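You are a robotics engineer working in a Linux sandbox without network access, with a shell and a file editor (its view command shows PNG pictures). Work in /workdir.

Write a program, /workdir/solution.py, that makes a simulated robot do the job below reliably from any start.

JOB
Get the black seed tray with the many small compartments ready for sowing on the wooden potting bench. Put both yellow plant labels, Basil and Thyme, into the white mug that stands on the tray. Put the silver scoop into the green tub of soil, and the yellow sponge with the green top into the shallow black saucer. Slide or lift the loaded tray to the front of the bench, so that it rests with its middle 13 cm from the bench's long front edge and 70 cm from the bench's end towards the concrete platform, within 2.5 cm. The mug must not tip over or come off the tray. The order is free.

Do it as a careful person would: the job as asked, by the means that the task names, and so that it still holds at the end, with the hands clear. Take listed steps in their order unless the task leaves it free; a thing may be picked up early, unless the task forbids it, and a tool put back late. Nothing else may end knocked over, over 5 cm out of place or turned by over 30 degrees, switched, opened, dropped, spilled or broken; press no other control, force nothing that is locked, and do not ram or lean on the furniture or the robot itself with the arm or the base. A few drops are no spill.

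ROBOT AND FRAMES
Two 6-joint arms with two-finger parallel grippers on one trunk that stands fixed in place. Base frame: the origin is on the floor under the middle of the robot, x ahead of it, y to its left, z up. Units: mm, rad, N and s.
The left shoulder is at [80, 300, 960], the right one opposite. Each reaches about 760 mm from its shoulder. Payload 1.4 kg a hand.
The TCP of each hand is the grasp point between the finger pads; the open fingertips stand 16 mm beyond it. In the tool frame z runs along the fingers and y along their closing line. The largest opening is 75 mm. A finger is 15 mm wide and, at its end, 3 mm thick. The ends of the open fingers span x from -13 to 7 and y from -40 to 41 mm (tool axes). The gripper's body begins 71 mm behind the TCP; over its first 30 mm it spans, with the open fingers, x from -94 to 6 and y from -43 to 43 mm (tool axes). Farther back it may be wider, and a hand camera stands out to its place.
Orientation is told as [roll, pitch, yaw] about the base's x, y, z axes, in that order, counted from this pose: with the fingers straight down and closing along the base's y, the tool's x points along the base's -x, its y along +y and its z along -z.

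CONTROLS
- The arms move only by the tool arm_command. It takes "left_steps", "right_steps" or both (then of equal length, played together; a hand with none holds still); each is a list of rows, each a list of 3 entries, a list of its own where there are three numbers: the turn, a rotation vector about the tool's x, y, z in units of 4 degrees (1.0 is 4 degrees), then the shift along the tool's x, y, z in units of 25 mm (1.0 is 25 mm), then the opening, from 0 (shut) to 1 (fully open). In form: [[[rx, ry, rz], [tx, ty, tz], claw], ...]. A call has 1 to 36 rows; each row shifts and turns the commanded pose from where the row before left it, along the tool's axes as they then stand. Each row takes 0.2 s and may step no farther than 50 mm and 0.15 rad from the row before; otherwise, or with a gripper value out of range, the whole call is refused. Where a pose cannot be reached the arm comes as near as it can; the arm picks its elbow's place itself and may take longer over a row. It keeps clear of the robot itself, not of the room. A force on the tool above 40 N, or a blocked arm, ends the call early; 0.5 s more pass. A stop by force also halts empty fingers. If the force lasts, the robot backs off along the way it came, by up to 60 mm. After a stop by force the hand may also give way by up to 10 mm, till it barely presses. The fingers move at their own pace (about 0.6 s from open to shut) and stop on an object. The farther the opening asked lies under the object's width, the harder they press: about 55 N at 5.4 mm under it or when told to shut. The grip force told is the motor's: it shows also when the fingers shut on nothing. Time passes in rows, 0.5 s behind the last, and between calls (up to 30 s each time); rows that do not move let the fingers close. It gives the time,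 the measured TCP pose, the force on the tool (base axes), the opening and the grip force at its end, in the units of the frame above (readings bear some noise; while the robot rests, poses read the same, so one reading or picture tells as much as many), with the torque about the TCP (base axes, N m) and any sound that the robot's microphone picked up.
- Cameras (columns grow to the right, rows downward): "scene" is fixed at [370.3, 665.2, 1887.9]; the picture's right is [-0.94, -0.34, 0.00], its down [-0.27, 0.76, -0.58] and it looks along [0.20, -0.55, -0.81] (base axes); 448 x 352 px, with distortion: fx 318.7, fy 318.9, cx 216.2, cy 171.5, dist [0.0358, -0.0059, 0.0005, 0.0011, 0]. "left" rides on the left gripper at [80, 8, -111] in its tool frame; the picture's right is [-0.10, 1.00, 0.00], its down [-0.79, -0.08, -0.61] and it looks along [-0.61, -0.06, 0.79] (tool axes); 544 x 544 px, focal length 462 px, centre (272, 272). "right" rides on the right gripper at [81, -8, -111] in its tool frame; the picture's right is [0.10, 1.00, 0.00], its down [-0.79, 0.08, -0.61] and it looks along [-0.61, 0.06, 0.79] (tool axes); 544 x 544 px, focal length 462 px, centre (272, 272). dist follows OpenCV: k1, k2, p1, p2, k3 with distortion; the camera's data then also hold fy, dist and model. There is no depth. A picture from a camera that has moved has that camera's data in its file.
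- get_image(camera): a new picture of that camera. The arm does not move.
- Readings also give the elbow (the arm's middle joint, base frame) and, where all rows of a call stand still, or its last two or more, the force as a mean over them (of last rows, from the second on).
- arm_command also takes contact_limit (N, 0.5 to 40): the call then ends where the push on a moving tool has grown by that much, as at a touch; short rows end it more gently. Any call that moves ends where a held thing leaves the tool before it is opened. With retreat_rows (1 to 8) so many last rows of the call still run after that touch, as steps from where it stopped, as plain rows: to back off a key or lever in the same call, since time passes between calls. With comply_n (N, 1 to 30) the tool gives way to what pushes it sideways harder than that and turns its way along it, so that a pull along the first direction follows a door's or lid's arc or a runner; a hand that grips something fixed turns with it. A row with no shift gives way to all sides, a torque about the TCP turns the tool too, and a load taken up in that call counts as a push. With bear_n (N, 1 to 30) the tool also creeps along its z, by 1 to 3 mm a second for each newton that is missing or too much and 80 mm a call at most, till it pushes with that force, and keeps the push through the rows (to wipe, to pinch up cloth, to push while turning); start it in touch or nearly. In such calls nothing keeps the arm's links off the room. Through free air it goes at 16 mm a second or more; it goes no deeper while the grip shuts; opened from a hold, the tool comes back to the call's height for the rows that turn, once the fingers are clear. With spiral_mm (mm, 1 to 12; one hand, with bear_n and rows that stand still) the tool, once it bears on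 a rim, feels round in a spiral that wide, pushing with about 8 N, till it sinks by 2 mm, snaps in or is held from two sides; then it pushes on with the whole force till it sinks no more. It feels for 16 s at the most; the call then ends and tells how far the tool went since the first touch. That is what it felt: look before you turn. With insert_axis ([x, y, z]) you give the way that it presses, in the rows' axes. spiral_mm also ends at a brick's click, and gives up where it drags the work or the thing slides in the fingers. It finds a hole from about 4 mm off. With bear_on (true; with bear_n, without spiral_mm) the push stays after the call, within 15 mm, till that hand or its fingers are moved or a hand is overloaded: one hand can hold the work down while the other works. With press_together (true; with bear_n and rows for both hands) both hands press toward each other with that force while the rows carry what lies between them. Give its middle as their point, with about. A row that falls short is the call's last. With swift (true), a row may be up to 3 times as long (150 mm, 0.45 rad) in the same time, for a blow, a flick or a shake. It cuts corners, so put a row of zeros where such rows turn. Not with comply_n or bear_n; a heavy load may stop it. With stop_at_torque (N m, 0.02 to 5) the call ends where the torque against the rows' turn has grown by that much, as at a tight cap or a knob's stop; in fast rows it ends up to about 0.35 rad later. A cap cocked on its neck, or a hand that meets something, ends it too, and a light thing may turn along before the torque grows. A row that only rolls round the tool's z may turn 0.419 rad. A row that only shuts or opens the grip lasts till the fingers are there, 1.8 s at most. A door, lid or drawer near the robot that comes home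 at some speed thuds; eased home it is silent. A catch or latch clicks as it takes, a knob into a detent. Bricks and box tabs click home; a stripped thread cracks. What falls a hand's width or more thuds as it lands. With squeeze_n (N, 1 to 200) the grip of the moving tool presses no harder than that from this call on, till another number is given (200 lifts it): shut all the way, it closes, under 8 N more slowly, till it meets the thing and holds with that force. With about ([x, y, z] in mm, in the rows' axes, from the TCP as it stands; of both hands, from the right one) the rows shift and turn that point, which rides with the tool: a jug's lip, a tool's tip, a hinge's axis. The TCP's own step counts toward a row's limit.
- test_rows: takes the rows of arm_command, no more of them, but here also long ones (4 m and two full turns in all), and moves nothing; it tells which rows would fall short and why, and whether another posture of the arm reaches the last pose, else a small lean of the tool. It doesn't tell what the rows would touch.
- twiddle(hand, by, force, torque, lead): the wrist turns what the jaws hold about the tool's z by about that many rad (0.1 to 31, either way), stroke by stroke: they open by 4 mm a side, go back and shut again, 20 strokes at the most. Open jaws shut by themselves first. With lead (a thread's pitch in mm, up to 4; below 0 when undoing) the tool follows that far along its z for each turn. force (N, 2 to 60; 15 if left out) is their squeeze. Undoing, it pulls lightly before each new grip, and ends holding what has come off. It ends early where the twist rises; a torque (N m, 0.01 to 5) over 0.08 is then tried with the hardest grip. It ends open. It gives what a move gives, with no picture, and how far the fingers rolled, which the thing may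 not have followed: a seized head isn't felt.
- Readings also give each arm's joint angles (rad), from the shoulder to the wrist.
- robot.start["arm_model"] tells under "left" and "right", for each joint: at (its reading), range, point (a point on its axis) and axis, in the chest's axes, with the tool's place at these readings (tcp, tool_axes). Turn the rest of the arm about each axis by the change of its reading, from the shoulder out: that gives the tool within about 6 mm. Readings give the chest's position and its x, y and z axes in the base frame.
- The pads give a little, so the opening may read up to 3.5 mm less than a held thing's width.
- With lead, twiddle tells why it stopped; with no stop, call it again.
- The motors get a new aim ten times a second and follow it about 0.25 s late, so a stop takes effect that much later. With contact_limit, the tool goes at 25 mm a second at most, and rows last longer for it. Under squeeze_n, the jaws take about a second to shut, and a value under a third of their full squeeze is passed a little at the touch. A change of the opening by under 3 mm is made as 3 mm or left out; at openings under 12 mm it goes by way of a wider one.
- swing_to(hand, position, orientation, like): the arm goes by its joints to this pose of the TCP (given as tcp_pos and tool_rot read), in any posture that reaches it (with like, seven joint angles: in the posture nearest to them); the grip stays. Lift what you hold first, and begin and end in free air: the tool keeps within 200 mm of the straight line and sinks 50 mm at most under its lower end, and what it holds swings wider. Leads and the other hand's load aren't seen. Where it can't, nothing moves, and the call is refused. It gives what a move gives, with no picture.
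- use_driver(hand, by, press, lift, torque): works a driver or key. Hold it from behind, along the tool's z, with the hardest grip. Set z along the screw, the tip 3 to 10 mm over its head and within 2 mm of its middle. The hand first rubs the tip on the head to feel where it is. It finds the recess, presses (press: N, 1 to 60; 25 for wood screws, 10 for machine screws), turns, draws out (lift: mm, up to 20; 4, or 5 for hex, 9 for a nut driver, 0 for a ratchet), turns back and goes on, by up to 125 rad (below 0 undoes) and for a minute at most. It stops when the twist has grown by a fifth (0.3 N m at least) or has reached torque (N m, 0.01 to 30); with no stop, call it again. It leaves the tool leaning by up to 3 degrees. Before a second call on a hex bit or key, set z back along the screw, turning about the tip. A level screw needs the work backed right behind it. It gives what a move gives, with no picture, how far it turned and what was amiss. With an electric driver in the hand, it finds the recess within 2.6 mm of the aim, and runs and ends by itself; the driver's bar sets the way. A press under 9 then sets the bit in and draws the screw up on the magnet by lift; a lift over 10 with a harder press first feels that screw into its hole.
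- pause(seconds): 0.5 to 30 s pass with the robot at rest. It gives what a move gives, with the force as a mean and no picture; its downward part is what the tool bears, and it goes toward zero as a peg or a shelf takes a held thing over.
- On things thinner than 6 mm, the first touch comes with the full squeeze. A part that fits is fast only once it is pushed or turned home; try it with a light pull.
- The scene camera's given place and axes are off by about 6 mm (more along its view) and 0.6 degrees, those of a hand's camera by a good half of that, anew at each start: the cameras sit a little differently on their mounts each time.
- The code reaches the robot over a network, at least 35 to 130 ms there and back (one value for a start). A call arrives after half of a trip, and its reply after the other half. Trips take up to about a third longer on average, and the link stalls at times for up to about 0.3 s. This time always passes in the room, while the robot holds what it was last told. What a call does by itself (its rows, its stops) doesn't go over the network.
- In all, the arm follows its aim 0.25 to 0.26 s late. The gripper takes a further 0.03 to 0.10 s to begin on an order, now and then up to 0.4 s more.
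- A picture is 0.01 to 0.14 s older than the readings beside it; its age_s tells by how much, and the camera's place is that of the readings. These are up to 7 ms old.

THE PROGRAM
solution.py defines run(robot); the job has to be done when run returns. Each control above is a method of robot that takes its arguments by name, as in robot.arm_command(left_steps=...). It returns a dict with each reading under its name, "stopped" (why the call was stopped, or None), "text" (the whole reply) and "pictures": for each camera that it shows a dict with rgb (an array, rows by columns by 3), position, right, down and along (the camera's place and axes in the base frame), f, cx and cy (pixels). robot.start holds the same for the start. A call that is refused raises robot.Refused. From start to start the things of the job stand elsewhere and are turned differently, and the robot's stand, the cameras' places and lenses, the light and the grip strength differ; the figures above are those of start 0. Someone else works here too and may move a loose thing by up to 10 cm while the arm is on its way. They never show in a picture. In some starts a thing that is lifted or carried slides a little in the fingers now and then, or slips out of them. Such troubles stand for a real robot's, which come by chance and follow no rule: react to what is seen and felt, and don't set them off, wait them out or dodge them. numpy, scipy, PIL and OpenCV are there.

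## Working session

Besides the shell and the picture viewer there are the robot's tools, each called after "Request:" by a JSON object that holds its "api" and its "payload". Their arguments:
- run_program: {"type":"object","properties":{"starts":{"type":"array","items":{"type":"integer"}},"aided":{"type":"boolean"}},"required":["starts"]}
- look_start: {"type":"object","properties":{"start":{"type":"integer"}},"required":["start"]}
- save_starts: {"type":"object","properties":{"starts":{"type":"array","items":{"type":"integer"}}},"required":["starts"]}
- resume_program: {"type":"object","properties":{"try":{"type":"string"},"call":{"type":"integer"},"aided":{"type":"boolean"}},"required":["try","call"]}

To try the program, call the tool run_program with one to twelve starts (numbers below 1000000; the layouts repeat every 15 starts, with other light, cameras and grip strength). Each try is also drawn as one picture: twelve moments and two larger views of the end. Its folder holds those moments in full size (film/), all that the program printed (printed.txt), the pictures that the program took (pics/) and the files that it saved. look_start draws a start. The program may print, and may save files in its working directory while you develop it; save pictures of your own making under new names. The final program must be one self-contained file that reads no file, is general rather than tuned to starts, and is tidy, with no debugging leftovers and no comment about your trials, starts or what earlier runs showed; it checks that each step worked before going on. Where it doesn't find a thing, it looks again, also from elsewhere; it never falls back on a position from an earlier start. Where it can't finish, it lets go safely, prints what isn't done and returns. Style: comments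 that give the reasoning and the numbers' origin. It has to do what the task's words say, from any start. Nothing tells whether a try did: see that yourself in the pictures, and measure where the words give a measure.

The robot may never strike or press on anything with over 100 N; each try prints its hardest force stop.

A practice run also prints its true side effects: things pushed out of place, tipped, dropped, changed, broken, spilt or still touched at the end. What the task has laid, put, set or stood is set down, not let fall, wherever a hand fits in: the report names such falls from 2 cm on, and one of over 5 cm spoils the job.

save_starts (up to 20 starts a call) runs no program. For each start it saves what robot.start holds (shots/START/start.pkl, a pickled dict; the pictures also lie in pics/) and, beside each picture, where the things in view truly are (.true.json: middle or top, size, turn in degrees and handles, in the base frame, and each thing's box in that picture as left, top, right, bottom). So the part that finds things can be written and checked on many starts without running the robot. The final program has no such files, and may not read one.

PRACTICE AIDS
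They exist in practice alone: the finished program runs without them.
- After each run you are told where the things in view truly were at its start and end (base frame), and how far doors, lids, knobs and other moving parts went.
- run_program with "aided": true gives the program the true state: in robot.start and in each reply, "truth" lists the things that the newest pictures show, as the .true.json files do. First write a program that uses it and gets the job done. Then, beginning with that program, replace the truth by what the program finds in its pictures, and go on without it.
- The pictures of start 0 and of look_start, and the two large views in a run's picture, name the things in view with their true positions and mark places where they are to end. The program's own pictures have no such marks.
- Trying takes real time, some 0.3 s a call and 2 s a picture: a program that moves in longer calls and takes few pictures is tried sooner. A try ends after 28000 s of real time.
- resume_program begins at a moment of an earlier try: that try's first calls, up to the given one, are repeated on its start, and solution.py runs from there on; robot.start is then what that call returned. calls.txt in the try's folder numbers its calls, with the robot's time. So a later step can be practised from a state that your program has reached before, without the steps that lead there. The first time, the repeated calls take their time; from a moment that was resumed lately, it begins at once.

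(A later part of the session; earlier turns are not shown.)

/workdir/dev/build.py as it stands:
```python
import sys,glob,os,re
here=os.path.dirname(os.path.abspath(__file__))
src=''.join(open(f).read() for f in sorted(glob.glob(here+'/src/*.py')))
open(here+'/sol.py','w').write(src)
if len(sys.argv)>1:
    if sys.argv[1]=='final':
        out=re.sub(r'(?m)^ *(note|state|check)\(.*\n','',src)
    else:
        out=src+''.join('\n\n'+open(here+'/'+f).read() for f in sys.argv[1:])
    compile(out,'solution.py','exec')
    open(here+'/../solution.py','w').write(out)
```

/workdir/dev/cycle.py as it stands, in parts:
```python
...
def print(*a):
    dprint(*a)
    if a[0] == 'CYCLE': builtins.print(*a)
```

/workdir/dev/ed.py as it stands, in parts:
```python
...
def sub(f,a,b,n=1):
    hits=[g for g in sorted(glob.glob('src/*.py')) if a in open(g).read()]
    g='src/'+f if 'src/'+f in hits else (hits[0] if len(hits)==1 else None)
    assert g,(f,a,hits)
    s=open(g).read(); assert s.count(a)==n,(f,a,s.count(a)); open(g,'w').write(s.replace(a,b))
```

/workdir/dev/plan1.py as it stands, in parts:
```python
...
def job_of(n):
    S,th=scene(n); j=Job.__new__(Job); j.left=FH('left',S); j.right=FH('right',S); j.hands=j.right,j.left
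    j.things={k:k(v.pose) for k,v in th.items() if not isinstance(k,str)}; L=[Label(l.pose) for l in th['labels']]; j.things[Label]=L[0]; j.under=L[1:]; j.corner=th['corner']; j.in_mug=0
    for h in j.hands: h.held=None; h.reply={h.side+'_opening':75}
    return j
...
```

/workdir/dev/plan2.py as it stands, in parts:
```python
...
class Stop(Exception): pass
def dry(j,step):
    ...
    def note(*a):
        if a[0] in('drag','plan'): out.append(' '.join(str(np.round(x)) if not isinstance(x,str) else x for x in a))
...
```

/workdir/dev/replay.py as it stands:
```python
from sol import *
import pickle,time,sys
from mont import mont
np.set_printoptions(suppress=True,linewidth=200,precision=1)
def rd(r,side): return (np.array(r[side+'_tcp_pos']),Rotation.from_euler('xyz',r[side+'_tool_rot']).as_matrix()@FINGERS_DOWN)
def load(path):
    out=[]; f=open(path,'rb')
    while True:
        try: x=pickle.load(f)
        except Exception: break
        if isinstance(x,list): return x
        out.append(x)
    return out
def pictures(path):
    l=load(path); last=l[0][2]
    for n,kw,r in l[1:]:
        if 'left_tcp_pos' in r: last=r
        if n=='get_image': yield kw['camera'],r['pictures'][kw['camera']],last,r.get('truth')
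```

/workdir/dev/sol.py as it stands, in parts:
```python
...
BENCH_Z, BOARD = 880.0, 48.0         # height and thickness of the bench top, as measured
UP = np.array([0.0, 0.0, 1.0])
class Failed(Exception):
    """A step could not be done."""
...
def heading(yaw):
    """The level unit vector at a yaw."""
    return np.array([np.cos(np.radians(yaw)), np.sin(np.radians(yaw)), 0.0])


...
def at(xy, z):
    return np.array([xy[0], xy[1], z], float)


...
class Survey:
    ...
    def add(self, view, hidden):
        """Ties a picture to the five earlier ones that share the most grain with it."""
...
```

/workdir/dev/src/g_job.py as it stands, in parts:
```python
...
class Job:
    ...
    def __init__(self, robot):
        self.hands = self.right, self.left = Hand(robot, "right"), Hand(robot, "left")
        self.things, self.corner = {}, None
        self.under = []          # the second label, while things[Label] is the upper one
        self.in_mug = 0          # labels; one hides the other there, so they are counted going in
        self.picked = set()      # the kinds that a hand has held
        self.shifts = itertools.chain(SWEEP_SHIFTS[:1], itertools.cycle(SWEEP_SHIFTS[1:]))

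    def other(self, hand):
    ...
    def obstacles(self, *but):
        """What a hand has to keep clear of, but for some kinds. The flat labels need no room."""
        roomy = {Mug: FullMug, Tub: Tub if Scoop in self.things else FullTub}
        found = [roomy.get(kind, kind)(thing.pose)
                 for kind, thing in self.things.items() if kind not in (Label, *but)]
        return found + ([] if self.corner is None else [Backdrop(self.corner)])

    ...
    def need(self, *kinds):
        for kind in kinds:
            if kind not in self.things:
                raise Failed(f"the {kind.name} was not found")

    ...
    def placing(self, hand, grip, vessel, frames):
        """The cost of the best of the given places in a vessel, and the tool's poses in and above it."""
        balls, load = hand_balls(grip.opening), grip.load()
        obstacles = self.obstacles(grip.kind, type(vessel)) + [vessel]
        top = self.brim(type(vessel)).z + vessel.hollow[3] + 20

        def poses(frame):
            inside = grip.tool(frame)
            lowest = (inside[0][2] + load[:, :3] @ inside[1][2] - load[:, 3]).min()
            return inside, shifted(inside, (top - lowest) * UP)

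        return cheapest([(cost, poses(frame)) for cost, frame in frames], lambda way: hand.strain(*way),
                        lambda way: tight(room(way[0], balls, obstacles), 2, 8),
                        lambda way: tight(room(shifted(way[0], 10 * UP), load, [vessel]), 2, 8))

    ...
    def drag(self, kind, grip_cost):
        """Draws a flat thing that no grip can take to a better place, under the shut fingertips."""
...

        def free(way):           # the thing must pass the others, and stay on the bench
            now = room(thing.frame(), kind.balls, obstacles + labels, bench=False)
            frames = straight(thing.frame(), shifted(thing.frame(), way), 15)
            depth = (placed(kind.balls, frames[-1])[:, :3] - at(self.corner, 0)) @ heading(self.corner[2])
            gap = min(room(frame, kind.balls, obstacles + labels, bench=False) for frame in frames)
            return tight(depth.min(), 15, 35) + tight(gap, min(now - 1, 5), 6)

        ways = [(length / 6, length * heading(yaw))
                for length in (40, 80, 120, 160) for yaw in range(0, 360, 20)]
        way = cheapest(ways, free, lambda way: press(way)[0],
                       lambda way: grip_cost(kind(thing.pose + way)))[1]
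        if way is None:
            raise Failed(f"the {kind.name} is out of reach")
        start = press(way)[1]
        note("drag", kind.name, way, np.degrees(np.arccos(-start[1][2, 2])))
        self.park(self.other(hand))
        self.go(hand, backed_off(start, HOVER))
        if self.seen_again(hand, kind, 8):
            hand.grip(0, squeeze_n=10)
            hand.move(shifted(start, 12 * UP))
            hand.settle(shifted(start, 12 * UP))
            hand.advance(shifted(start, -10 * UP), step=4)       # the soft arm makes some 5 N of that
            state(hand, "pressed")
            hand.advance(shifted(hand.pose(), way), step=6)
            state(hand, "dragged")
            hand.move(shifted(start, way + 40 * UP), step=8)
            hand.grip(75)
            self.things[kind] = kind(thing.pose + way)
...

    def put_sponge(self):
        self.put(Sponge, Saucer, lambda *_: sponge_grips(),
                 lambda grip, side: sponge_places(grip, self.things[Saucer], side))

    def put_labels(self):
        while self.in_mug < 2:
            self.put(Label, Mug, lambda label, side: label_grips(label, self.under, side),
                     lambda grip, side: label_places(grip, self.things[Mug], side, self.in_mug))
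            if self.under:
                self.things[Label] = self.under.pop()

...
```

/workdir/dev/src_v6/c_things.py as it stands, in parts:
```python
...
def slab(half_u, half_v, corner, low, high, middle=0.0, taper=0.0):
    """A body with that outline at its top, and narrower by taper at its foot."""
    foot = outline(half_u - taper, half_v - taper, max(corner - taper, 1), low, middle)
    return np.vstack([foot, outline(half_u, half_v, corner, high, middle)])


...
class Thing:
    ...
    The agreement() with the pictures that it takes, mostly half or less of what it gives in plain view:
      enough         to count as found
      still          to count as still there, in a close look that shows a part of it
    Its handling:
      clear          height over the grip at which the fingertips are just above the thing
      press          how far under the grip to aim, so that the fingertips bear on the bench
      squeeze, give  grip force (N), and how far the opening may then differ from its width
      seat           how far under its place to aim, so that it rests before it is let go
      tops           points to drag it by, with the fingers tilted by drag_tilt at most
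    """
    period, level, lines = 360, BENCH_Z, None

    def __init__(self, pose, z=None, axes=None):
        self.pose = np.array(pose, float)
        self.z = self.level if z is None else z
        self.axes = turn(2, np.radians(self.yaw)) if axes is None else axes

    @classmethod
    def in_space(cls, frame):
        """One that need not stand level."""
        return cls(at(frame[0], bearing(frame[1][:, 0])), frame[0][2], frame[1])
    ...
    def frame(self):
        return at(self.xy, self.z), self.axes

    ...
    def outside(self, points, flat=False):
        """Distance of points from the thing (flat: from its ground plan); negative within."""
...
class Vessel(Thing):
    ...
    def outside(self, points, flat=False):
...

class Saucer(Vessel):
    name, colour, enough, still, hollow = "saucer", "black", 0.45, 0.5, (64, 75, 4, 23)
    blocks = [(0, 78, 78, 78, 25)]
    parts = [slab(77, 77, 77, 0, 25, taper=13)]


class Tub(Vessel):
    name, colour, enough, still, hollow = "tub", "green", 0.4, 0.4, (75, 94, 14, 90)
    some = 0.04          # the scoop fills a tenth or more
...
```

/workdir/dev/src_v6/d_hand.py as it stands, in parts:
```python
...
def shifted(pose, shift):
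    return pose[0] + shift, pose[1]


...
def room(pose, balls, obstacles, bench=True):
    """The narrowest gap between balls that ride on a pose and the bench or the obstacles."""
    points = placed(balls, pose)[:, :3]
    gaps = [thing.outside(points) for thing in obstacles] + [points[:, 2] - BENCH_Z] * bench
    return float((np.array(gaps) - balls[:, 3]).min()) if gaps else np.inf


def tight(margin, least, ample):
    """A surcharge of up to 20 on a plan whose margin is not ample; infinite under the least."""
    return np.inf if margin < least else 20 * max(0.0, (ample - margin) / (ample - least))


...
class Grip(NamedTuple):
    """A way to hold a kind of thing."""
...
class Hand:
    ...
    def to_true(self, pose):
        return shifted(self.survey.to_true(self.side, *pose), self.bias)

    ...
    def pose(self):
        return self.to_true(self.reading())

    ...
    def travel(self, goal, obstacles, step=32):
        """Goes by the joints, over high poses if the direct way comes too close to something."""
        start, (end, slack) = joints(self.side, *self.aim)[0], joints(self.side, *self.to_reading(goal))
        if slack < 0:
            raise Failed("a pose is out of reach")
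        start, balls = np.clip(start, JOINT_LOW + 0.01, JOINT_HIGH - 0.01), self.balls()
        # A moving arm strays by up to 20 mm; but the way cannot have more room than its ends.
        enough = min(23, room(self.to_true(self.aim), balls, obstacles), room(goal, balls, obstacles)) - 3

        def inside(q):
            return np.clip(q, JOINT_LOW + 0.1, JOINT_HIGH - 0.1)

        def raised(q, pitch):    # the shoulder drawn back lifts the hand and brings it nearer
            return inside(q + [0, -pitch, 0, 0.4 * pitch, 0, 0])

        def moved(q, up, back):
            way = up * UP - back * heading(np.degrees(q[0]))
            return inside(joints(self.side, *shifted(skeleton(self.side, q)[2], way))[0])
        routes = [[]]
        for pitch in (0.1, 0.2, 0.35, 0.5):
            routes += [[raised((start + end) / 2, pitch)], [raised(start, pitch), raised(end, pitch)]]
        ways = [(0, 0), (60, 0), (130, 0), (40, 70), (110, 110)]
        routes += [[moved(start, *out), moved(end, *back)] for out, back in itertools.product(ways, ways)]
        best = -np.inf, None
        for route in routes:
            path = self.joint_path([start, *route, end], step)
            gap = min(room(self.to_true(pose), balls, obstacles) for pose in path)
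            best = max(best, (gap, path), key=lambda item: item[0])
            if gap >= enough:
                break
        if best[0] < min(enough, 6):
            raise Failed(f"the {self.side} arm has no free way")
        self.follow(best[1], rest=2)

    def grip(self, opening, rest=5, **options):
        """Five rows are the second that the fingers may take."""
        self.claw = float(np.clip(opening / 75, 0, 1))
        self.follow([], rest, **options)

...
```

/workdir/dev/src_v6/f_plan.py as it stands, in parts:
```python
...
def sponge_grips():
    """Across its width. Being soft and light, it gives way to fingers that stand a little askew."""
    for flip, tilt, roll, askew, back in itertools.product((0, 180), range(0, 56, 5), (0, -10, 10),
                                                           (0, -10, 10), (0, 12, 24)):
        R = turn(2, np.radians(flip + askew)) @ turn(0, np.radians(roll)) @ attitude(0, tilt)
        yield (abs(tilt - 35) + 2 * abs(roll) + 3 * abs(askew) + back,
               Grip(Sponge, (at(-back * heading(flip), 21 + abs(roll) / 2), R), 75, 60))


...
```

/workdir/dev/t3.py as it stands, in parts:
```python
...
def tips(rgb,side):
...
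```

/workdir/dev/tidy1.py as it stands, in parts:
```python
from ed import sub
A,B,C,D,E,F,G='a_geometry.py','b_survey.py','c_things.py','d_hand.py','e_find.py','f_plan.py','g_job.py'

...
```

```bash
cd /workdir/dev; cat e_find_stray.txt; cat ed.py plan1.py sw.py; ls sw sw2 | tr '\n' ' '
```

```text
# ---------------------------------------------------------------- finding things

def silhouette(view, things):
    mask = np.zeros(view.free.shape, np.uint8)
    for thing in things:
        for body in thing.bodies():
            hull = cv2.convexHull(np.round(view.project(body) * 16).astype(np.int32))
            if thing.colour == "rim":
                cv2.polylines(mask, [hull], True, 1, 3, shift=4)
            else:
                cv2.fillConvexPoly(mask, hull, 1, shift=4)
    return mask


def without(views, things):
    """Copies of pictures that leave out where the things stand."""
    copies = [copy.copy(view) for view in views]
    for view in copies:
        view.free = view.free * (1 - cv2.dilate(silhouette(view, things), disc(3)))
    return copies


def evidence(view, kind):
    """For each pixel, 1 if it speaks for this kind of thing, down to -1 if against it."""
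    def like(colour):
        return view.likeness[colour].astype(np.float32) / 255

    if kind is Mug:
        image = like("rim")
    elif kind is Label:              # closed over the lettering
        image = 2 * cv2.morphologyEx(like("yellow"), cv2.MORPH_CLOSE, disc(2)) - 1
    elif kind is Stray:              # part of it may be hidden in a cell
        image = cv2.morphologyEx(like("yellow"), cv2.MORPH_CLOSE, disc(2)) * 1.4 - 0.4
    elif kind in (Tray, Saucer):     # their glints, and what is in or over them, say little
        image = like("black") - like("wood") - 0.2 * (like("silver") + like("sponge"))
    elif kind in (Tub, Sponge):      # nor do the soil, or the sheen on the sponge's top
        image = like(kind.colour) - like("wood") - 0.2 * like("metal")
    elif kind is Scoop:              # much of it mirrors the wood
        image = 1.35 * np.minimum(1.5 * like("silver"), 1) - 0.35
    else:
        image = 2 * like(kind.colour) - 1
    return image * view.free


def seen_share(view, thing):
    """How much of a thing's outline lies in the free part of a picture."""
    return float(view.sample(view.free, np.vstack(thing.bodies())[None]).mean())


def best_views(views, thing, count=5):
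    def worth(view):
        return seen_share(view, thing) / np.linalg.norm(view.c - at(thing.xy, thing.z)) * (0.2 + view.located)
    return [view for view in sorted(views, key=worth, reverse=True)[:count] if seen_share(view, thing) > 0.15]


def climb(score, start, steps, finest):
    """Maximises a score by steps along each coordinate, halving them down to a share finest."""
    best, value, scale = np.array(start, float), score(np.array(start, float)), 1.0
    while scale >= finest:
        before = value
        for k in np.nonzero(steps)[0]:
            for sign in (1, -1):
                trial = best.copy()
                trial[k] += sign * scale * steps[k]
                if (result := score(trial)) > value:
                    best, value = trial, result
                    break
        if value == before:
            scale /= 2
    return best, value


def covered(things, views, images):
    return sum(cv2.sumElems(cv2.copyTo(image, silhouette(view, things)))[0] for view, image in zip(views, images))


def fit(things, views, step=4.0):
    """Shifts and turns things of one kind till they cover the most evidence; gives that too."""
    kind = type(things[0])
    poses, value = np.ravel([thing.pose for thing in things]), 0.0
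    steps = np.tile([step, step, step if kind.period else 0], len(things))

    def posed(poses):
        return [thing.moved_to(pose) for thing, pose in zip(things, poses.reshape(-1, 3))]

    def on_lines(poses):
        points = posed(poses)[0].to_world(kind.lines[1])[None]
        return sum(view.sample(image, points).sum() for view, image in zip(views, images))

    if kind is not Mug:
        images = [evidence(view, kind) for view in views]
        poses, value = climb(lambda poses: covered(posed(poses), views, images), poses, steps, 0.06)
    for sigma in (8, 4, 2) if kind.lines else ():
        images = [blur(view.likeness[kind.lines[0]], sigma) for view in views]
        poses, value = climb(on_lines, poses, steps * sigma / 8, 0.1)
    return posed(poses), value


def agreement(things, views):
    """1 if the things' colour fills their silhouettes and ends there, about 0 for a chance place."""
    inner, outer = [], []
    for view in views:
        image, mask = evidence(view, type(things[0])), silhouette(view, things)
        inner.append(image[(mask & view.free) > 0])
        outer.append(image[(cv2.dilate(mask, disc(12)) - cv2.dilate(mask, disc(3))) & view.free > 0])
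    inner, outer = np.concatenate(inner + [[]]), np.concatenate(outer + [[]])
    if min(len(inner), len(outer)) < 150:
        return 0.0
    return float(inner.mean() - outer.mean()) / (1 if isinstance(things[0], Mug) else 2)


def overlaid(views, images, points):
    """The mean of images at points; each counts by how finely it shows a level there."""
    total, weight = 0.0, 0.3
    for view, image in zip(views, images):
        sharp = np.minimum(1e3 * (view.c[2] - BENCH_Z) / np.linalg.norm(points - view.c, axis=2) ** 2, 4) ** 2
        total += view.sample(image, points) * sharp
        weight += view.sample(view.free.astype(np.float32), points) * sharp
    return (total / weight).astype(np.float32)


def candidates(kind, views, centre, half, taken, count):
    """The places where a kind's ground plan best matches all pictures laid over each other,
    leaving out those that other things have taken."""
    sample = kind((0, 0, 0))
    points = np.vstack(sample.bodies())
    reach = np.linalg.norm(points[:, :2], axis=1).max() + 15
    step = 2.0 if kind in (Label, Mug) else 4.0
    grid = Grid(centre, np.add(half, reach), step)
    images = [blur(evidence(view, kind), 1.5) for view in views]
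    # A tall thing smears away from the cameras at its foot, and towards them at its top.
    levels = points[:, 2].mean() + np.array([-0.8, 0.8]) * points[:, 2].std()
    fused = np.minimum(*(overlaid(views, images, grid.points(z)) for z in levels))
    fused -= fused.min()
    level = grid.points(sample.z)
    patch = Grid((0, 0), step * (int(reach / step) + 0.5), step).points(sample.z) + [step / 2, step / 2, 0]
    found, vacant = [], (np.abs(level[..., :2] - centre[:2]) < half).all(2)
    for thing in taken:
        vacant &= thing.outside(level, flat=True) > 0
    for yaw in np.arange(0, kind.period or 1, 8):
        gap = kind((0, 0, yaw)).outside(patch, flat=True)
        if kind is Mug:
            gap = np.abs(np.linalg.norm(patch[..., :2], axis=2) - 43) - 3
        inside, ring = gap < 0, (gap > 2) & (gap < 14)
        match = vacant * cv2.filter2D(fused, -1, inside / inside.sum() - 0.5 * ring / ring.sum(),
                                      borderType=cv2.BORDER_CONSTANT)
        for row, column in np.argwhere((match == cv2.dilate(match, disc(4))) & (match > 0.6 * match.max())):
            found.append((match[row, column], kind((*grid.to_world((column, row)), yaw))))
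    chosen = []
    for _, thing in sorted(found, key=lambda item: -item[0]):
        if all(np.linalg.norm(thing.xy - other.xy) > 12
               or abs(wrap(thing.yaw - other.yaw, kind.period or 1)) > 20 for other in chosen):
            chosen.append(thing)
        if len(chosen) == count:
            break
    return chosen


def find(kind, views, centre, half, taken):
    """The best match of a kind within half of centre, and its agreement."""
    best = None, 0.0
    for guess in candidates(kind, views, centre, half, taken, 4):
        some = best_views(views, guess)
        things = fit([guess], some)[0]
        quality = agreement(things, some)
        if quality > best[1] and (np.abs(things[0].xy - centre[:2]) < np.add(half, 20)).all():
            best = things[0], quality
    return best


def find_labels(views, centre, half, taken, count):
    """One label, or two that may lie across each other, and their agreement."""
    guesses = candidates(Label, views, centre, half, taken, 3 if count == 1 else 30)
    if not guesses:
        return [], 0.0
    groups = []
    for first in guesses[:4]:
        some = best_views(views, first, 4)
        images = [evidence(view, Label) for view in some]
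        masks = {id(guess): [silhouette(view, [guess]) for view in some] for guess in guesses}

        def added(other):
            return sum(image[theirs > mine].sum() for image, theirs, mine
                       in zip(images, masks[id(other)], masks[id(first)]))

        partners = sorted((other for other in guesses if other is not first), key=added, reverse=True)
        groups += [[first]] if count == 1 else [[first, other] for other in partners[:2]]
    some = list({id(view): view for group in groups[:1] for label in group
                 for view in best_views(views, label, 3)}.values())
    labels = max((fit(group, some, 2.0) for group in groups), key=lambda result: result[1], default=[[]])[0]
    return labels, min((agreement(labels, best_views(views, label, 3)) for label in labels), default=0.0)


def find_stray(views, centre, half):
    """A label at any height and lean, and its agreement. Its head is where the pictures' yellow meets."""
    grid, levels = Grid(centre, half, 4.0), BENCH_Z + np.arange(10, 100, 10)
    images = [blur(evidence(view, Stray), 1.5) for view in views]
    yellow = np.array([blur(overlaid(views, images, grid.points(z)), 1.5) for z in levels])
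    level, row, column = np.unravel_index(yellow.argmax(), yellow.shape)
    head = at(grid.to_world((column, row)), levels[level])
    some = best_views(views, Stray(at(head, 0), head[2]), 6)
    images = [evidence(view, Stray) for view in some]

    def posed(by):
        R = rot(by[3:])
        return Stray.in_space((head + by[:3] - 30 * R[:, 0], R))

    def score(by):
        return covered([posed(by)], some, images)

    guesses = [np.r_[0, 0, 0, rot_vector(turn(2, yaw) @ turn(1, pitch) @ turn(0, roll))] for yaw, pitch, roll
               in np.radians(list(itertools.product(range(0, 360, 30), range(-75, 76, 30), (-45, 0, 45, 90))))]
    by = max((climb(score, guess, np.array([8, 8, 8, 0.2, 0.2, 0.2]), 0.05)
              for guess in sorted(guesses, key=score)[-6:]), key=lambda result: result[1])[0]
    p, R = posed(by).frame()
    if R[:, 2] @ (UP - heading(0)) < 0:      # both faces are alike; its top is the one that a hand comes at
        p, R = p + 2 * R[:, 2], R @ turn(0, np.pi)
    label = Stray.in_space((p, R))
    return label, agreement([label], best_views(views, label))


def filled(vessel, kind, views):
    """The share of a vessel's mouth that shows a kind's colour, in the pictures that see it best."""
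    mouth, rim = vessel.hollow[1::2]
    points = Grid(vessel.xy, mouth, 2.0).points(vessel.z + rim)
    points = points[np.linalg.norm(points[..., :2] - vessel.xy, axis=2) < mouth - 4][None]
    shares = []
    for view in best_views(views, vessel):
        if (seen := view.sample(view.free, points)).mean() > 0.3:
            shares.append(view.sample(view.likeness[kind.colour], points).sum() / 255 / seen.sum())
    note("filled", vessel.name, np.array(shares) * 100)
    return float(np.median(shares)) if shares else 0.0


def find_corner(views):
    """The bench's front corner at the robot's left, as a flat pose whose yaw points to the back.

    Along an edge the light board meets the dark below it: at the board's top, or, where a camera
    looks at that side of it, at its underside."""
    grid = Grid((600, 100), (250, 750), 2.0)
    points, steps = grid.points(BENCH_Z), []
    for axis, inward in ((0, 1), (1, -1)):
        total, seen = 0, 1.0
        for view in views:
            level = points - BOARD * UP * (inward * (points[..., axis:axis + 1] - view.c[axis]) > 0)
            free = cv2.erode(view.sample(view.free, level) * view.resolves(level), disc(3))
            light = blur(np.log(view.sample(blur(view.rgb[..., 0], 0.8), level) + 12), 1)
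            total = total + np.clip(inward * np.gradient(light, axis=1 - axis), -0.08, 0.08) * free
            seen = seen + free
        steps.append((total / seen).astype(np.float32))

    def line_scores(image, points):
        cells = grid.to_cell(points).astype(np.float32)
        return cv2.remap(image, cells[..., 0], cells[..., 1], cv2.INTER_LINEAR).sum(1)

    best = -np.inf, None
    depths, widths = np.arange(370.0, 600), np.arange(430.0, 820)
    for yaw in np.arange(-12, 12.1, 0.25):
        back, left = heading(yaw), heading(yaw + 90)
        front = line_scores(steps[0], depths[:, None, None] * back + np.arange(-600, 600, 4)[:, None] * left)
        along = depths[front.argmax()] + np.arange(0, 300, 4)
        end = line_scores(steps[1], widths[:, None, None] * left + along[:, None] * back)
        if front.max() + end.max() > best[0]:
            corner = depths[front.argmax()] * back + widths[end.argmax()] * left
            best = front.max() + end.max(), at(corner, yaw), min(front.max() / 300, end.max() / 75)
    return best[1:]


def edge_shown(label, other, views):
    """How plainly a label's edge shows where it crosses the other: only the upper one's does."""
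    points = Grid(label.xy, 60, 0.5).points(label.z + 3)
    gap = label.outside(points, flat=True)
    edge = points[(np.abs(gap) < 0.25) & (other.outside(points, flat=True) < -2)]
    if len(edge) < 10:
        return 0.0
    normal = np.stack([label.outside(edge + step, flat=True) - label.outside(edge - step, flat=True)
                       for step in np.eye(3) / 2], -1)
    across = edge[:, None] + normal[:, None] * np.arange(-2.5, 2.6, 0.5)[:, None]
    contrasts = []
    for view in views:
        seen = view.sample(view.free, across).min(1) > 0
        if seen.mean() > 0.5:
            profile = view.sample(blur(view.rgb, 0.5).sum(2), across[seen])
            profile = cv2.blur(profile, (1, 7))
            contrasts.append(np.percentile(profile[:, :5].max(1) - profile[:, 3:].min(1), 35))
    return float(np.mean(contrasts)) if contrasts else 0.0


def fit_held(grip, view, tool):
    """The grip as a picture of the hand shows it. Between flat fingers a thing can only slide along
    them and turn about their closing line; a slide is believed if it explains the picture far better."""
    image = evidence(view, grip.kind)

    def slid(by):
        return grip._replace(pose=compose(grip.pose, (np.array([by[0], 0, by[1]]), turn(1, np.radians(by[2])))))

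    def shown(by):
        return [grip.kind.in_space(slid(by).frame(tool))]

    def score(by):       # where the picture leaves a slide open, it is taken to be small
        return covered(shown(by), [view], [image]) - 40 * np.abs(by).sum()

    by = max((climb(score, (0, 0, angle), np.full(3, 4.0), 0.1) for angle in (0, -20, 20)),
             key=lambda result: result[1])[0]
    before, after = (agreement(shown(each), [view]) for each in (np.zeros(3), by))
    note("hold", view.opening, by, before, after)
    return slid(by) if after > max(grip.kind.enough, before + 0.12) else grip
import glob
def sub(f,a,b,n=1):
    hits=[g for g in sorted(glob.glob('src/*.py')) if a in open(g).read()]
    g='src/'+f if 'src/'+f in hits else (hits[0] if len(hits)==1 else None)
    assert g,(f,a,hits)
    s=open(g).read(); assert s.count(a)==n,(f,a,s.count(a)); open(g,'w').write(s.replace(a,b))
from plan0 import *
import sol
sol.note=lambda *a:None
def job_of(n):
    S,th=scene(n); j=Job.__new__(Job); j.left=FH('left',S); j.right=FH('right',S); j.hands=j.right,j.left
    j.things={k:k(v.pose) for k,v in th.items() if not isinstance(k,str)}; L=[Label(l.pose) for l in th['labels']]; j.things[Label]=L[0]; j.under=L[1:]; j.corner=th['corner']; j.in_mug=0
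    for h in j.hands: h.held=None; h.reply={h.side+'_opening':75}
    return j
def tilt_of(R): return np.degrees(np.arccos(-R[2,2]))
def desc(g): return '%s%s'%(g.pose[0].round(),np.degrees(Rotation.from_matrix(g.pose[1]@FINGERS_DOWN).as_euler("yxz")).round())
def plan(j,hand,vessel,grips,places):
    t=time.time(); pl=lambda g:j.placing(hand,g,j.things[vessel],places(g))
    c,g=cheapest(grips,lambda g:j.taking(hand,g,j.things[g.kind]),lambda g:pl(g)[0])
    if g is None: return 'NONE take=%s %.0fs'%(cheapest(grips,lambda g:j.taking(hand,g,j.things[g.kind]))[0],time.time()-t)
    i=pl(g)[1][0]; f=g.frame(i); pose=g.tool(j.things[g.kind].frame())
    arms=[Arm(hand,p) for p in (own_pose(hand,PARKED),pose,backed_off(pose,60),*pl(g)[1])]; m=j.things[vessel].to_world([0,0,vessel.hollow[3]])
    post=j.viewpoint(j.other(hand),m,arms)
    return 'c%.0f %s -> t%.0f z%.0f y%.0f p%.0f r%.0f eye %s %.0fs'%(c,desc(g),tilt_of(i[1]),i[0][2],bearing(f[1][:,0]),np.degrees(np.arcsin(f[1][2,0])),np.degrees(np.arcsin(f[1][2,1])),post and (post[0]+post[1]@[80,0,-111]-m).round(),time.time()-t)
if __name__=='__main__':
  for n in map(int,sys.argv[2:]):
    j=job_of(n); out=[]
    if 'L' in sys.argv[1]:
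      for k in range(2):
        out.append(plan(j,j.right,Mug,list(label_grips(j.things[Label],j.under,'right')),lambda g:label_places(g,j.things[Mug],'right',k)))
        if j.under: j.things[Label]=j.under.pop()
    if 'S' in sys.argv[1]: out.append(plan(j,j.right,Saucer,list(sponge_grips()),lambda g:sponge_places(g,j.things[Saucer],'right')))
    if 'C' in sys.argv[1]: out.append(plan(j,j.left,Tub,list(scoop_grips()),lambda g:scoop_places(j.things[Tub])))
    if 'T' in sys.argv[1]:
        for k in (Sponge,Scoop): del j.things[k]
        t=time.time()
        try: h,g=j.plan_slide(); out.append('%s %s way %s %.0fs'%(h.side,desc(g),j.tray_way()[:2].round(),time.time()-t))
        except Failed as e: out.append(str(e))
    print(n,' | '.join(out))
# sweeps of a run, rebuilt offline and cached (light: no likeness)
from replay import *
import sol,glob,os
sol.note=lambda *a:None
def sweeps(run):
    """index ranges of complete sweeps in a log"""
    P=list(pictures(glob.glob(f'../runs/{run}*/log.pkl')[0])); out=[]; i=0
    while i+22<=len(P):
        if all(P[i+k][0]=='right' for k in range(11)) and all(P[i+11+k][0]=='left' for k in range(11)) and P[i][2]['right_tcp_pos'][2]>1050 and P[i][2]['right_tcp_pos'][1]<-470:
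            out.append(P[i:i+22]); i+=22
        else: i+=1
    return out
def build(P):
    S=Survey()
    for k,(side,pic,r,_) in enumerate(P):
        S.add(View(pic,side,rd(r,side),r[side+'_opening']),np.zeros((0,4)))
        if k in (10,21): S.calibrate_mount(side)
    return S
def cache(run,which=None):
    os.makedirs('sw',exist_ok=True)
    for n,P in enumerate(sweeps(run)):
        f=f'sw/{run}_{n}.pkl'
        if os.path.exists(f) or (which and n not in which): continue
        S=build(P); truth={}
        for x in P:
            t=x[3]; t=t['things'] if isinstance(t,dict) else (t or []); d={}
            for y in t: d.setdefault(y['name'],[]).append(y)
            for k,v in d.items():
                if len(v)>=len(truth.get(k,[])): truth[k]=v
        for v in S.views: v.likeness=None; v.descriptors=None
        S.pairs=[]
        pickle.dump((S,truth),open(f,'wb'))
def get(name):
    S,truth=pickle.load(open(f'sw/{name}.pkl','rb'))
    for v in S.views: v.sort_colours()
    return S,truth
def overlay(v,things,col=(255,0,0)):
    im=v.rgb.copy()
    for th in things:
        m=silhouette(v,[th]); cs,_=cv2.findContours(m,cv2.RETR_LIST,cv2.CHAIN_APPROX_NONE); cv2.drawContours(im,cs,-1,col,1)
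    return im
if __name__=='__main__':
    for r in sys.argv[1:]: cache(r)
sw: 014_start30_0.pkl 014_start30_1.pkl 014_start31_0.pkl 014_start31_1.pkl 014_start31_2.pkl 014_start32_0.pkl 014_start32_1.pkl 014_start33_0.pkl 014_start33_1.pkl 014_start34_0.pkl 014_start34_1.pkl 015_start35_0.pkl 015_start35_1.pkl 015_start35_2.pkl 015_start35_3.pkl 015_start35_4.pkl 015_start35_5.pkl 015_start35_6.pkl 015_start38_0.pkl 015_start38_1.pkl 015_start39_0.pkl 015_start39_1.pkl 015_start39_2.pkl 015_start40_0.pkl 015_start40_1.pkl 015_start40_2.pkl 015_start40_3.pkl 015_start40_4.pkl 015_start40_5.pkl 015_start41_0.pkl 015_start41_1.pkl 015_start41_2.pkl 015_start41_3.pkl 015_start41_4.pkl 015_start41_5.pkl 015_start42_0.pkl 015_start42_1.pkl 015_start42_2.pkl 015_start42_3.pkl 015_start42_4.pkl 015_start42_5.pkl 015_start42_6.pkl 015_start43_0.pkl 015_start43_1.pkl 015_start43_2.pkl 015_start44_0.pkl 015_start44_1.pkl 015_start44_2.pkl 015_start44_3.pkl 016_start36_0.pkl 016_start36_1.pkl 016_start36_2.pkl 016_start37_0.pkl 016_start37_1.pkl 016_start40_0.pkl 016_start40_1.pkl 016_start40_2.pkl 016_start40_3.pkl 017_start30_0.pkl 017_start30_1.pkl 017_start30_2.pkl 017_start30_3.pkl 017_start30_4.pkl 017_start31_0.pkl 017_start31_1.pkl 017_start31_2.pkl 017_start31_3.pkl 017_start31_4.pkl 017_start32_0.pkl 017_start32_1.pkl 017_start32_2.pkl 017_start32_3.pkl 017_start32_4.pkl 017_start33_0.pkl 017_start33_1.pkl 017_start33_2.pkl 017_start33_3.pkl 017_start33_4.pkl 017_start33_5.pkl 017_start34_0.pkl 017_start34_1.pkl 017_start34_2.pkl 017_start34_3.pkl 017_start34_4.pkl 017_start34_5.pkl 017_start38_0.pkl 017_start38_1.pkl 017_start38_2.pkl 017_start38_3.pkl 017_start38_4.pkl 018_start48_0.pkl 018_start48_1.pkl 018_start49_0.pkl 018_start49_1.pkl 018_start50_0.pkl 018_start50_1.pkl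 018_start50_2.pkl 018_start51_0.pkl 018_start51_1.pkl 018_start52_0.pkl 018_start52_1.pkl 018_start56_0.pkl 018_start56_1.pkl 019_start45_1.pkl 019_start46_0.pkl 019_start46_1.pkl 019_start46_2.pkl 019_start46_3.pkl 019_start46_4.pkl 019_start46_5.pkl 019_start46_6.pkl 019_start46_7.pkl 019_start46_8.pkl 019_start46_9.pkl 019_start47_1.pkl 019_start53_1.pkl 019_start54_0.pkl 019_start54_1.pkl 019_start54_2.pkl 019_start54_3.pkl 019_start54_4.pkl 019_start54_5.pkl 019_start55_0.pkl 019_start55_1.pkl 019_start55_2.pkl 019_start55_3.pkl 019_start55_4.pkl 019_start55_5.pkl 019_start55_6.pkl 019_start55_7.pkl 021_start57_0.pkl 021_start57_1.pkl 021_start57_2.pkl 021_start57_3.pkl 021_start58_0.pkl 021_start58_1.pkl 021_start58_2.pkl 021_start62_0.pkl 021_start62_1.pkl 021_start62_2.pkl 022_start59_0.pkl 022_start59_1.pkl 022_start60_0.pkl 022_start60_1.pkl 022_start61_0.pkl 022_start61_1.pkl 022_start63_0.pkl 022_start63_1.pkl 022_start64_0.pkl 022_start64_1.pkl 022_start64_2.pkl 022_start64_3.pkl 022_start66_0.pkl 022_start66_1.pkl  sw2: 023_start67_0.pkl 023_start67_1.pkl 023_start67_2.pkl 023_start68_0.pkl 023_start68_1.pkl 023_start69_0.pkl 023_start69_1.pkl 023_start70_0.pkl 023_start70_1.pkl 023_start71_0.pkl 023_start71_1.pkl 023_start72_0.pkl 023_start72_1.pkl 024_start73_0.pkl 024_start74_0.pkl 024_start75_0.pkl 024_start76_0.pkl 024_start77_0.pkl 024_start78_0.pkl 026_start79_0.pkl 026_start79_1.pkl 026_start79_2.pkl 026_start80_0.pkl 026_start81_0.pkl 026_start82_0.pkl 026_start83_0.pkl 026_start83_1.pkl 026_start83_2.pkl 026_start83_3.pkl 026_start84_0.pkl 
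```

```bash
cd /workdir/dev; cat > e31.py <<'E'
from ed import sub
# A: fingertips centred
sub('f_plan.py','''    """Across its width. Being soft and light, it gives way to fingers that stand a little askew."""
''','''    """Across its width. Being soft and light, it gives way to fingers that stand a little askew;
    but their tips have to pass it evenly, with some 6 mm a side, or one of them tips it over."""
''')
sub('f_plan.py','''        yield (abs(tilt - 35) + 2 * abs(roll) + 3 * abs(askew) + back,
               Grip(Sponge, (at(-back * heading(flip), 21 + abs(roll) / 2), R), 75, 60))
''','''        place = -back * heading(flip) + [0, -R[1] @ [-3, 0, 16], 21 + abs(roll) / 2]
        yield abs(tilt - 35) + 2 * abs(roll) + 3 * abs(askew) + back, Grip(Sponge, (place, R), 75, 60)
''')
# B: the load against all obstacles; margins that widen away from the ends
sub('g_job.py','tight(room(shifted(way[0], 10 * UP), load, [vessel]), 2, 8))','tight(room(shifted(way[0], 10 * UP), load, obstacles), 2, 8))')
sub('d_hand.py','''        # A moving arm strays by up to 20 mm; but the way cannot have more room than its ends.
        enough = min(23, room(self.to_true(self.aim), balls, obstacles), room(goal, balls, obstacles)) - 3

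''','''        ends = [(pose[0], room(pose, balls, obstacles) - 3) for pose in (self.to_true(self.aim), goal)]

        def wanted(pose):        # a moving arm strays by up to 20 mm; near a tight end less has to do
            return min(20, *(gap + 0.15 * np.linalg.norm(pose[0] - place) for place, gap in ends))

''')
sub('d_hand.py','''            gap = min(room(self.to_true(pose), balls, obstacles) for pose in path)
            best = max(best, (gap, path), key=lambda item: item[0])
            if gap >= enough:
                break
        if best[0] < min(enough, 6):
            raise Failed(f"the {self.side} arm has no free way")
''','''            poses = [self.to_true(pose) for pose in path]
            gaps, needs = np.transpose([(room(pose, balls, obstacles), wanted(pose)) for pose in poses])
            if (gaps >= np.minimum(needs, 6)).all():
                best = max(best, ((gaps - needs).min(), path), key=lambda item: item[0])
            if best[0] >= 0:
                break
        note("route", [k for k, r in enumerate(routes) if r is route], best[0], [end[1] for end in ends])
        if best[1] is None:
            raise Failed(f"the {self.side} arm has no free way")
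''')
# C: a saucer under the brush
sub('c_things.py','''      tops           points to drag it by, with the fingers tilted by drag_tilt at most
    """
    period, level, lines = 360, BENCH_Z, None
''','''      tops           points to drag it by, with the fingers tilted by drag_tilt at most
      drags          how far it may be dragged at a time
    """
    period, level, lines, drags = 360, BENCH_Z, None, (40, 80, 120, 160)
''')
sub('c_things.py','''class Saucer(Vessel):
    name, colour, enough, still, hollow = "saucer", "black", 0.45, 0.5, (64, 75, 4, 23)
    blocks = [(0, 78, 78, 78, 25)]
    parts = [slab(77, 77, 77, 0, 25, taper=13)]
''','''class Saucer(Vessel):
    """It has to end within 50 mm of its place, so it is dragged once at most, and by less."""
    name, colour, enough, still, hollow = "saucer", "black", 0.45, 0.5, (64, 75, 4, 23)
    tops, drag_tilt, drags = [at(40 * heading(yaw), 4) for yaw in range(0, 360, 45)], 40, (40,)
    blocks = [(0, 78, 78, 78, 25)]
    parts = [slab(77, 77, 77, 0, 25, taper=13)]
    balls = np.array([(*at(66 * heading(yaw), 12), 12) for yaw in range(0, 360, 15)])
''')
sub('g_job.py','''        self.picked = set()      # the kinds that a hand has held
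''','''        self.picked = set()      # the kinds that a hand has held
        self.dragged = set()     # and those that it has dragged
''')
sub('g_job.py','''        ways = [(length / 6, length * heading(yaw))
                for length in (40, 80, 120, 160) for yaw in range(0, 360, 20)]
''','''        ways = [(length / 6, length * heading(yaw)) for length in kind.drags for yaw in range(0, 360, 20)]
''')
sub('g_job.py','''            hand.grip(0, squeeze_n=10)
''','''            self.dragged.add(kind)
            hand.grip(0, squeeze_n=10)
''')
sub('g_job.py','''    def put_sponge(self):
''','''    def put_sponge(self):
        """A saucer that has been pushed under the brush's handle is first drawn out a little."""
        def crowding(saucer):    # the sponge reaches 54 mm from its middle
            gaps = [thing.outside(saucer.frame()[0], flat=True) for thing in self.obstacles(Saucer, Sponge)]
            return 3 * max(0, 56 - min(gaps))

        self.need(Saucer)
        if crowding(self.things[Saucer]) and Saucer not in self.dragged:
            self.drag(Saucer, crowding)
''')
E
python3 e31.py; python3 build.py; cat plan0.py; cat > t31.py <<'E'
from plan2 import *
def sponge_clearance():
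    worst=[]
    for c,g in sponge_grips():
        p,R=g.pose; tips=p+np.array([(x,y,16) for x in (-13,7) for y in (-37.5,37.5)])@R.T
        worst.append(np.abs(tips[:,1]).min()-30)
    return np.percentile(worst,[0,25,50,100])
print(sponge_clearance())
for n,xy in ((20,(554,-397)),(20,(570,-390)),(20,(585,-400)),(20,(545,-380))):
    j=job_of(n); j.dragged=set(); j.picked=set(); print(j.things[Saucer].pose, j.things[Brush].pose)
    j.things[Saucer]=Saucer((*xy,0)); print(xy, dry(j,j.put_sponge), j.things[Saucer].pose)
E
python3 t31.py
```

```text
from sw import *
import itertools
class FH(Hand):
    def __init__(s,side,S): s.side=side; s.survey=S; s.bias=np.zeros(3); s.load=np.zeros((0,4))
def scene(n):
    import os
    if os.path.exists(f'T{n}.pkl'): return pickle.load(open(f'T{n}.pkl','rb'))
    S=load(n); th={k:find(k,S.views,(600,0),(150,540))[0] for k in (Tray,Mug,Sponge,Saucer,Tub,Scoop,Brush)}
    L=find_labels(S.views,(560,-180),(130,200),2)[0]; vs=best_views(S.views,L[0],3)
    if edge_shown(L[0],L[1],vs)<edge_shown(L[1],L[0],vs): L=L[::-1]
    th['labels']=L; th['corner']=find_corner(S.views)[0]
    if n==21: th[Scoop]=find(Scoop,S.views,(500,300),(100,100))[0]
    S.views=[]; S.pairs=[]
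    pickle.dump((S,th),open(f'T{n}.pkl','wb')); return S,th
if __name__=='__main__':
  for n in range(15,30):
    S,th=scene(n); h=FH('right',S); sp=th[Sponge]; obs=[th[k] for k in (Tray,Mug,Saucer,Brush)]
    ok=[]
    for flip,tilt,roll,mis,u in itertools.product((0,180),range(0,61,5),(0,-10,10,-20,20),(0,-10,10),(0,-15,-25)):
        R=turn(2,np.radians(sp.yaw+flip+mis))@turn(0,np.radians(roll))@attitude(0,tilt); p=at(sp.xy+u*heading(sp.yaw+flip)[:2],902)
        sl=h.slack((p,R))
        if sl>0.08 and room((p,R),hand_balls(75),obs)>3: ok.append((abs(roll)+abs(mis)*1.5,tilt,roll,mis,u,sl))
    ok.sort(); c=ok[0][0] if ok else None
    d=sp.xy-[80,-300]; ds=th[Saucer].xy-[80,-300]
    tm=min([t for t in range(0,70,5) if h.slack((at(th[Saucer].xy-15*ds/np.linalg.norm(ds),908),attitude(bearing(ds),t)))>0.08],default=None)
    print(n,'r %.0f delta %.0f'%(np.linalg.norm(d),wrap(sp.yaw-bearing(d),180)),'cost',c,sorted({o[1:4] for o in ok if o[0]==c}),'saucer r %.0f'%np.linalg.norm(ds),tm)
[3.9 4.8 5.6 7.5]
[ 623.5 -359.     0. ] [ 525.5 -566.    88.8]
(554, -397) drag saucer [-7. 39.  0.] 25.0; plan right sponge [ 0.  2. 26.] [-35. -10.  -0.] 1s [ 547.1 -357.6    0. ]
[ 623.5 -359.     0. ] [ 525.5 -566.    88.8]
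(570, -390) drag saucer [20. 35.  0.] 30.0; plan right sponge [ 0.  2. 26.] [-35. -10.  -0.] 1s [ 590.  -355.4    0. ]
[ 623.5 -359.     0. ] [ 525.5 -566.    88.8]
(585, -400) drag saucer [20. 35.  0.] 35.0; plan right sponge [ 0.  2. 26.] [-35. -10.  -0.] 0s [ 605.  -365.4    0. ]
[ 623.5 -359.     0. ] [ 525.5 -566.    88.8]
(545, -380) drag saucer [ 7. 39.  0.] 20.0; plan right sponge [ 0.  2. 26.] [-35. -10.  -0.] 1s [ 551.9 -340.6    0. ]
```

```bash
cd /workdir/dev; awk 'NR>=66 && NR<=115' ../runs/030_start95/calls.txt | tr '\n' ';'; cat stop.py; python3 build.py dbg.py
```

```text
66 141.1 s arm_command;67 142.1 s arm_command;68 142.2 s get_image;69 142.6 s get_image;70 151.0 s arm_command;71 155.6 s arm_command;72 155.7 s get_image;73 163.8 s arm_command;74 165.6 s arm_command;75 165.7 s get_image;76 174.1 s arm_command;77 176.7 s arm_command;78 176.8 s get_image;79 185.4 s arm_command;80 189.6 s arm_command;81 190.6 s arm_command;82 192.6 s arm_command;83 198.0 s arm_command;84 200.4 s arm_command;85 202.0 s arm_command;86 203.2 s arm_command;87 205.1 s arm_command;88 206.9 s arm_command;89 209.5 s arm_command;90 210.5 s arm_command;91 212.1 s arm_command;92 217.3 s arm_command;93 219.9 s arm_command;94 219.9 s get_image;95 223.0 s arm_command;96 223.1 s get_image;97 226.4 s arm_command;98 226.5 s get_image;99 229.4 s arm_command;100 229.5 s get_image;101 232.3 s arm_command;102 232.3 s get_image;103 236.6 s arm_command;104 236.7 s get_image;105 239.5 s arm_command;106 239.6 s get_image;107 242.7 s arm_command;108 242.8 s get_image;109 245.9 s arm_command;110 246.0 s get_image;111 254.3 s arm_command;112 255.3 s arm_command;113 255.4 s get_image;114 258.7 s arm_command;115 258.7 s get_image;class Halt(BaseException): pass
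def _halt(self): raise Halt()
_put_labels = Job.put_labels
def _labels_then_halt(self):
    try: _put_labels(self)
    except Failed as e: print('FAILED', e)
    spy = self.left.robot; spy.get_image(camera='left'); dprint('end', labels(spy))
    raise Halt()
Job.put_labels = _labels_then_halt
_run = run
def run(robot):
    try: _run(robot)
    except Halt: pass
```

Request:
{"api": "resume_program", "payload": {"try": "030_start95", "call": 92, "aided": true}}

```text
start 95: the program ran to its end; ended at 793 s after 272 calls; force stops 0; side effects: saucer was pushed out of place; picture: runs/035_start95/film.png
truly, at the start (base frame, mm): plant label middle [510.0, -170.0, 883.0], turned 0.0 degrees; enamel mug middle [584.0, 56.0, 970.0], turned 0.0 degrees; plant label middle [503.0, -194.0, 881.0], turned 8.0 degrees; soil scoop middle [495.0, 390.0, 901.0], turned 90.0 degrees; green soil tub middle [657.0, 426.0, 926.0], turned 92.0 degrees; sponge middle [607.0, -197.0, 896.0]; black pot saucer middle [630.0, -350.0, 892.0], turned 0.0 degrees; seed tray middle [589.0, 101.0, 905.0], turned 6.0 degrees; potting bench top top [760.0, -130.0, 880.0], turned -90.0 degrees; hand brush middle [540.0, -550.0, 919.0], turned -88.0 degrees; left potting bench drawer middle [680.0, 193.0, 741.0], slid to 0.0 (shut 0.0, open 385.0); right potting bench drawer middle [680.0, -452.0, 741.0], slid to -0.0 (shut 0.0, open 385.0)
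truly, at the end (base frame, mm): plant label middle [571.0, -137.0, 977.0], turned -20.0 degrees; enamel mug middle [585.0, -133.0, 970.0], turned 0.0 degrees; plant label middle [564.0, -135.0, 980.0], turned -45.0 degrees; soil scoop middle [648.0, 460.0, 953.0], turned 105.0 degrees; green soil tub middle [657.0, 426.0, 926.0], turned 92.0 degrees; sponge middle [564.0, -364.0, 900.0]; black pot saucer middle [561.0, -364.0, 892.0], turned -5.0 degrees; seed tray middle [589.0, -85.0, 905.0], turned 6.0 degrees; potting bench top top [760.0, -130.0, 880.0], turned -90.0 degrees; hand brush middle [540.0, -550.0, 919.0], turned -88.0 degrees
truly, parts that move: left potting bench drawer slides from 0 (shut) to 385 (open) mm: 0 at the start, 0 to 0 on the way, 0 at the end; right potting bench drawer slides from 0 (shut) to 385 (open) mm: -0 at the start, -0 to -0 on the way, -0 at the end; desk fan speed dial turns from 0 (shut) to 120 (open) degrees: 0 at the start, 0 to 0 on the way, 0 at the end; small spray bottle trigger turns from 0 (shut) to 20 (open) degrees: -0 at the start, -0 to -0 on the way, -0 at the end; desk fan vanes turns from 0 (shut) to 180 (open) degrees: 0 at the start, 0 to 0 on the way, 0 at the end
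The job is done.
```

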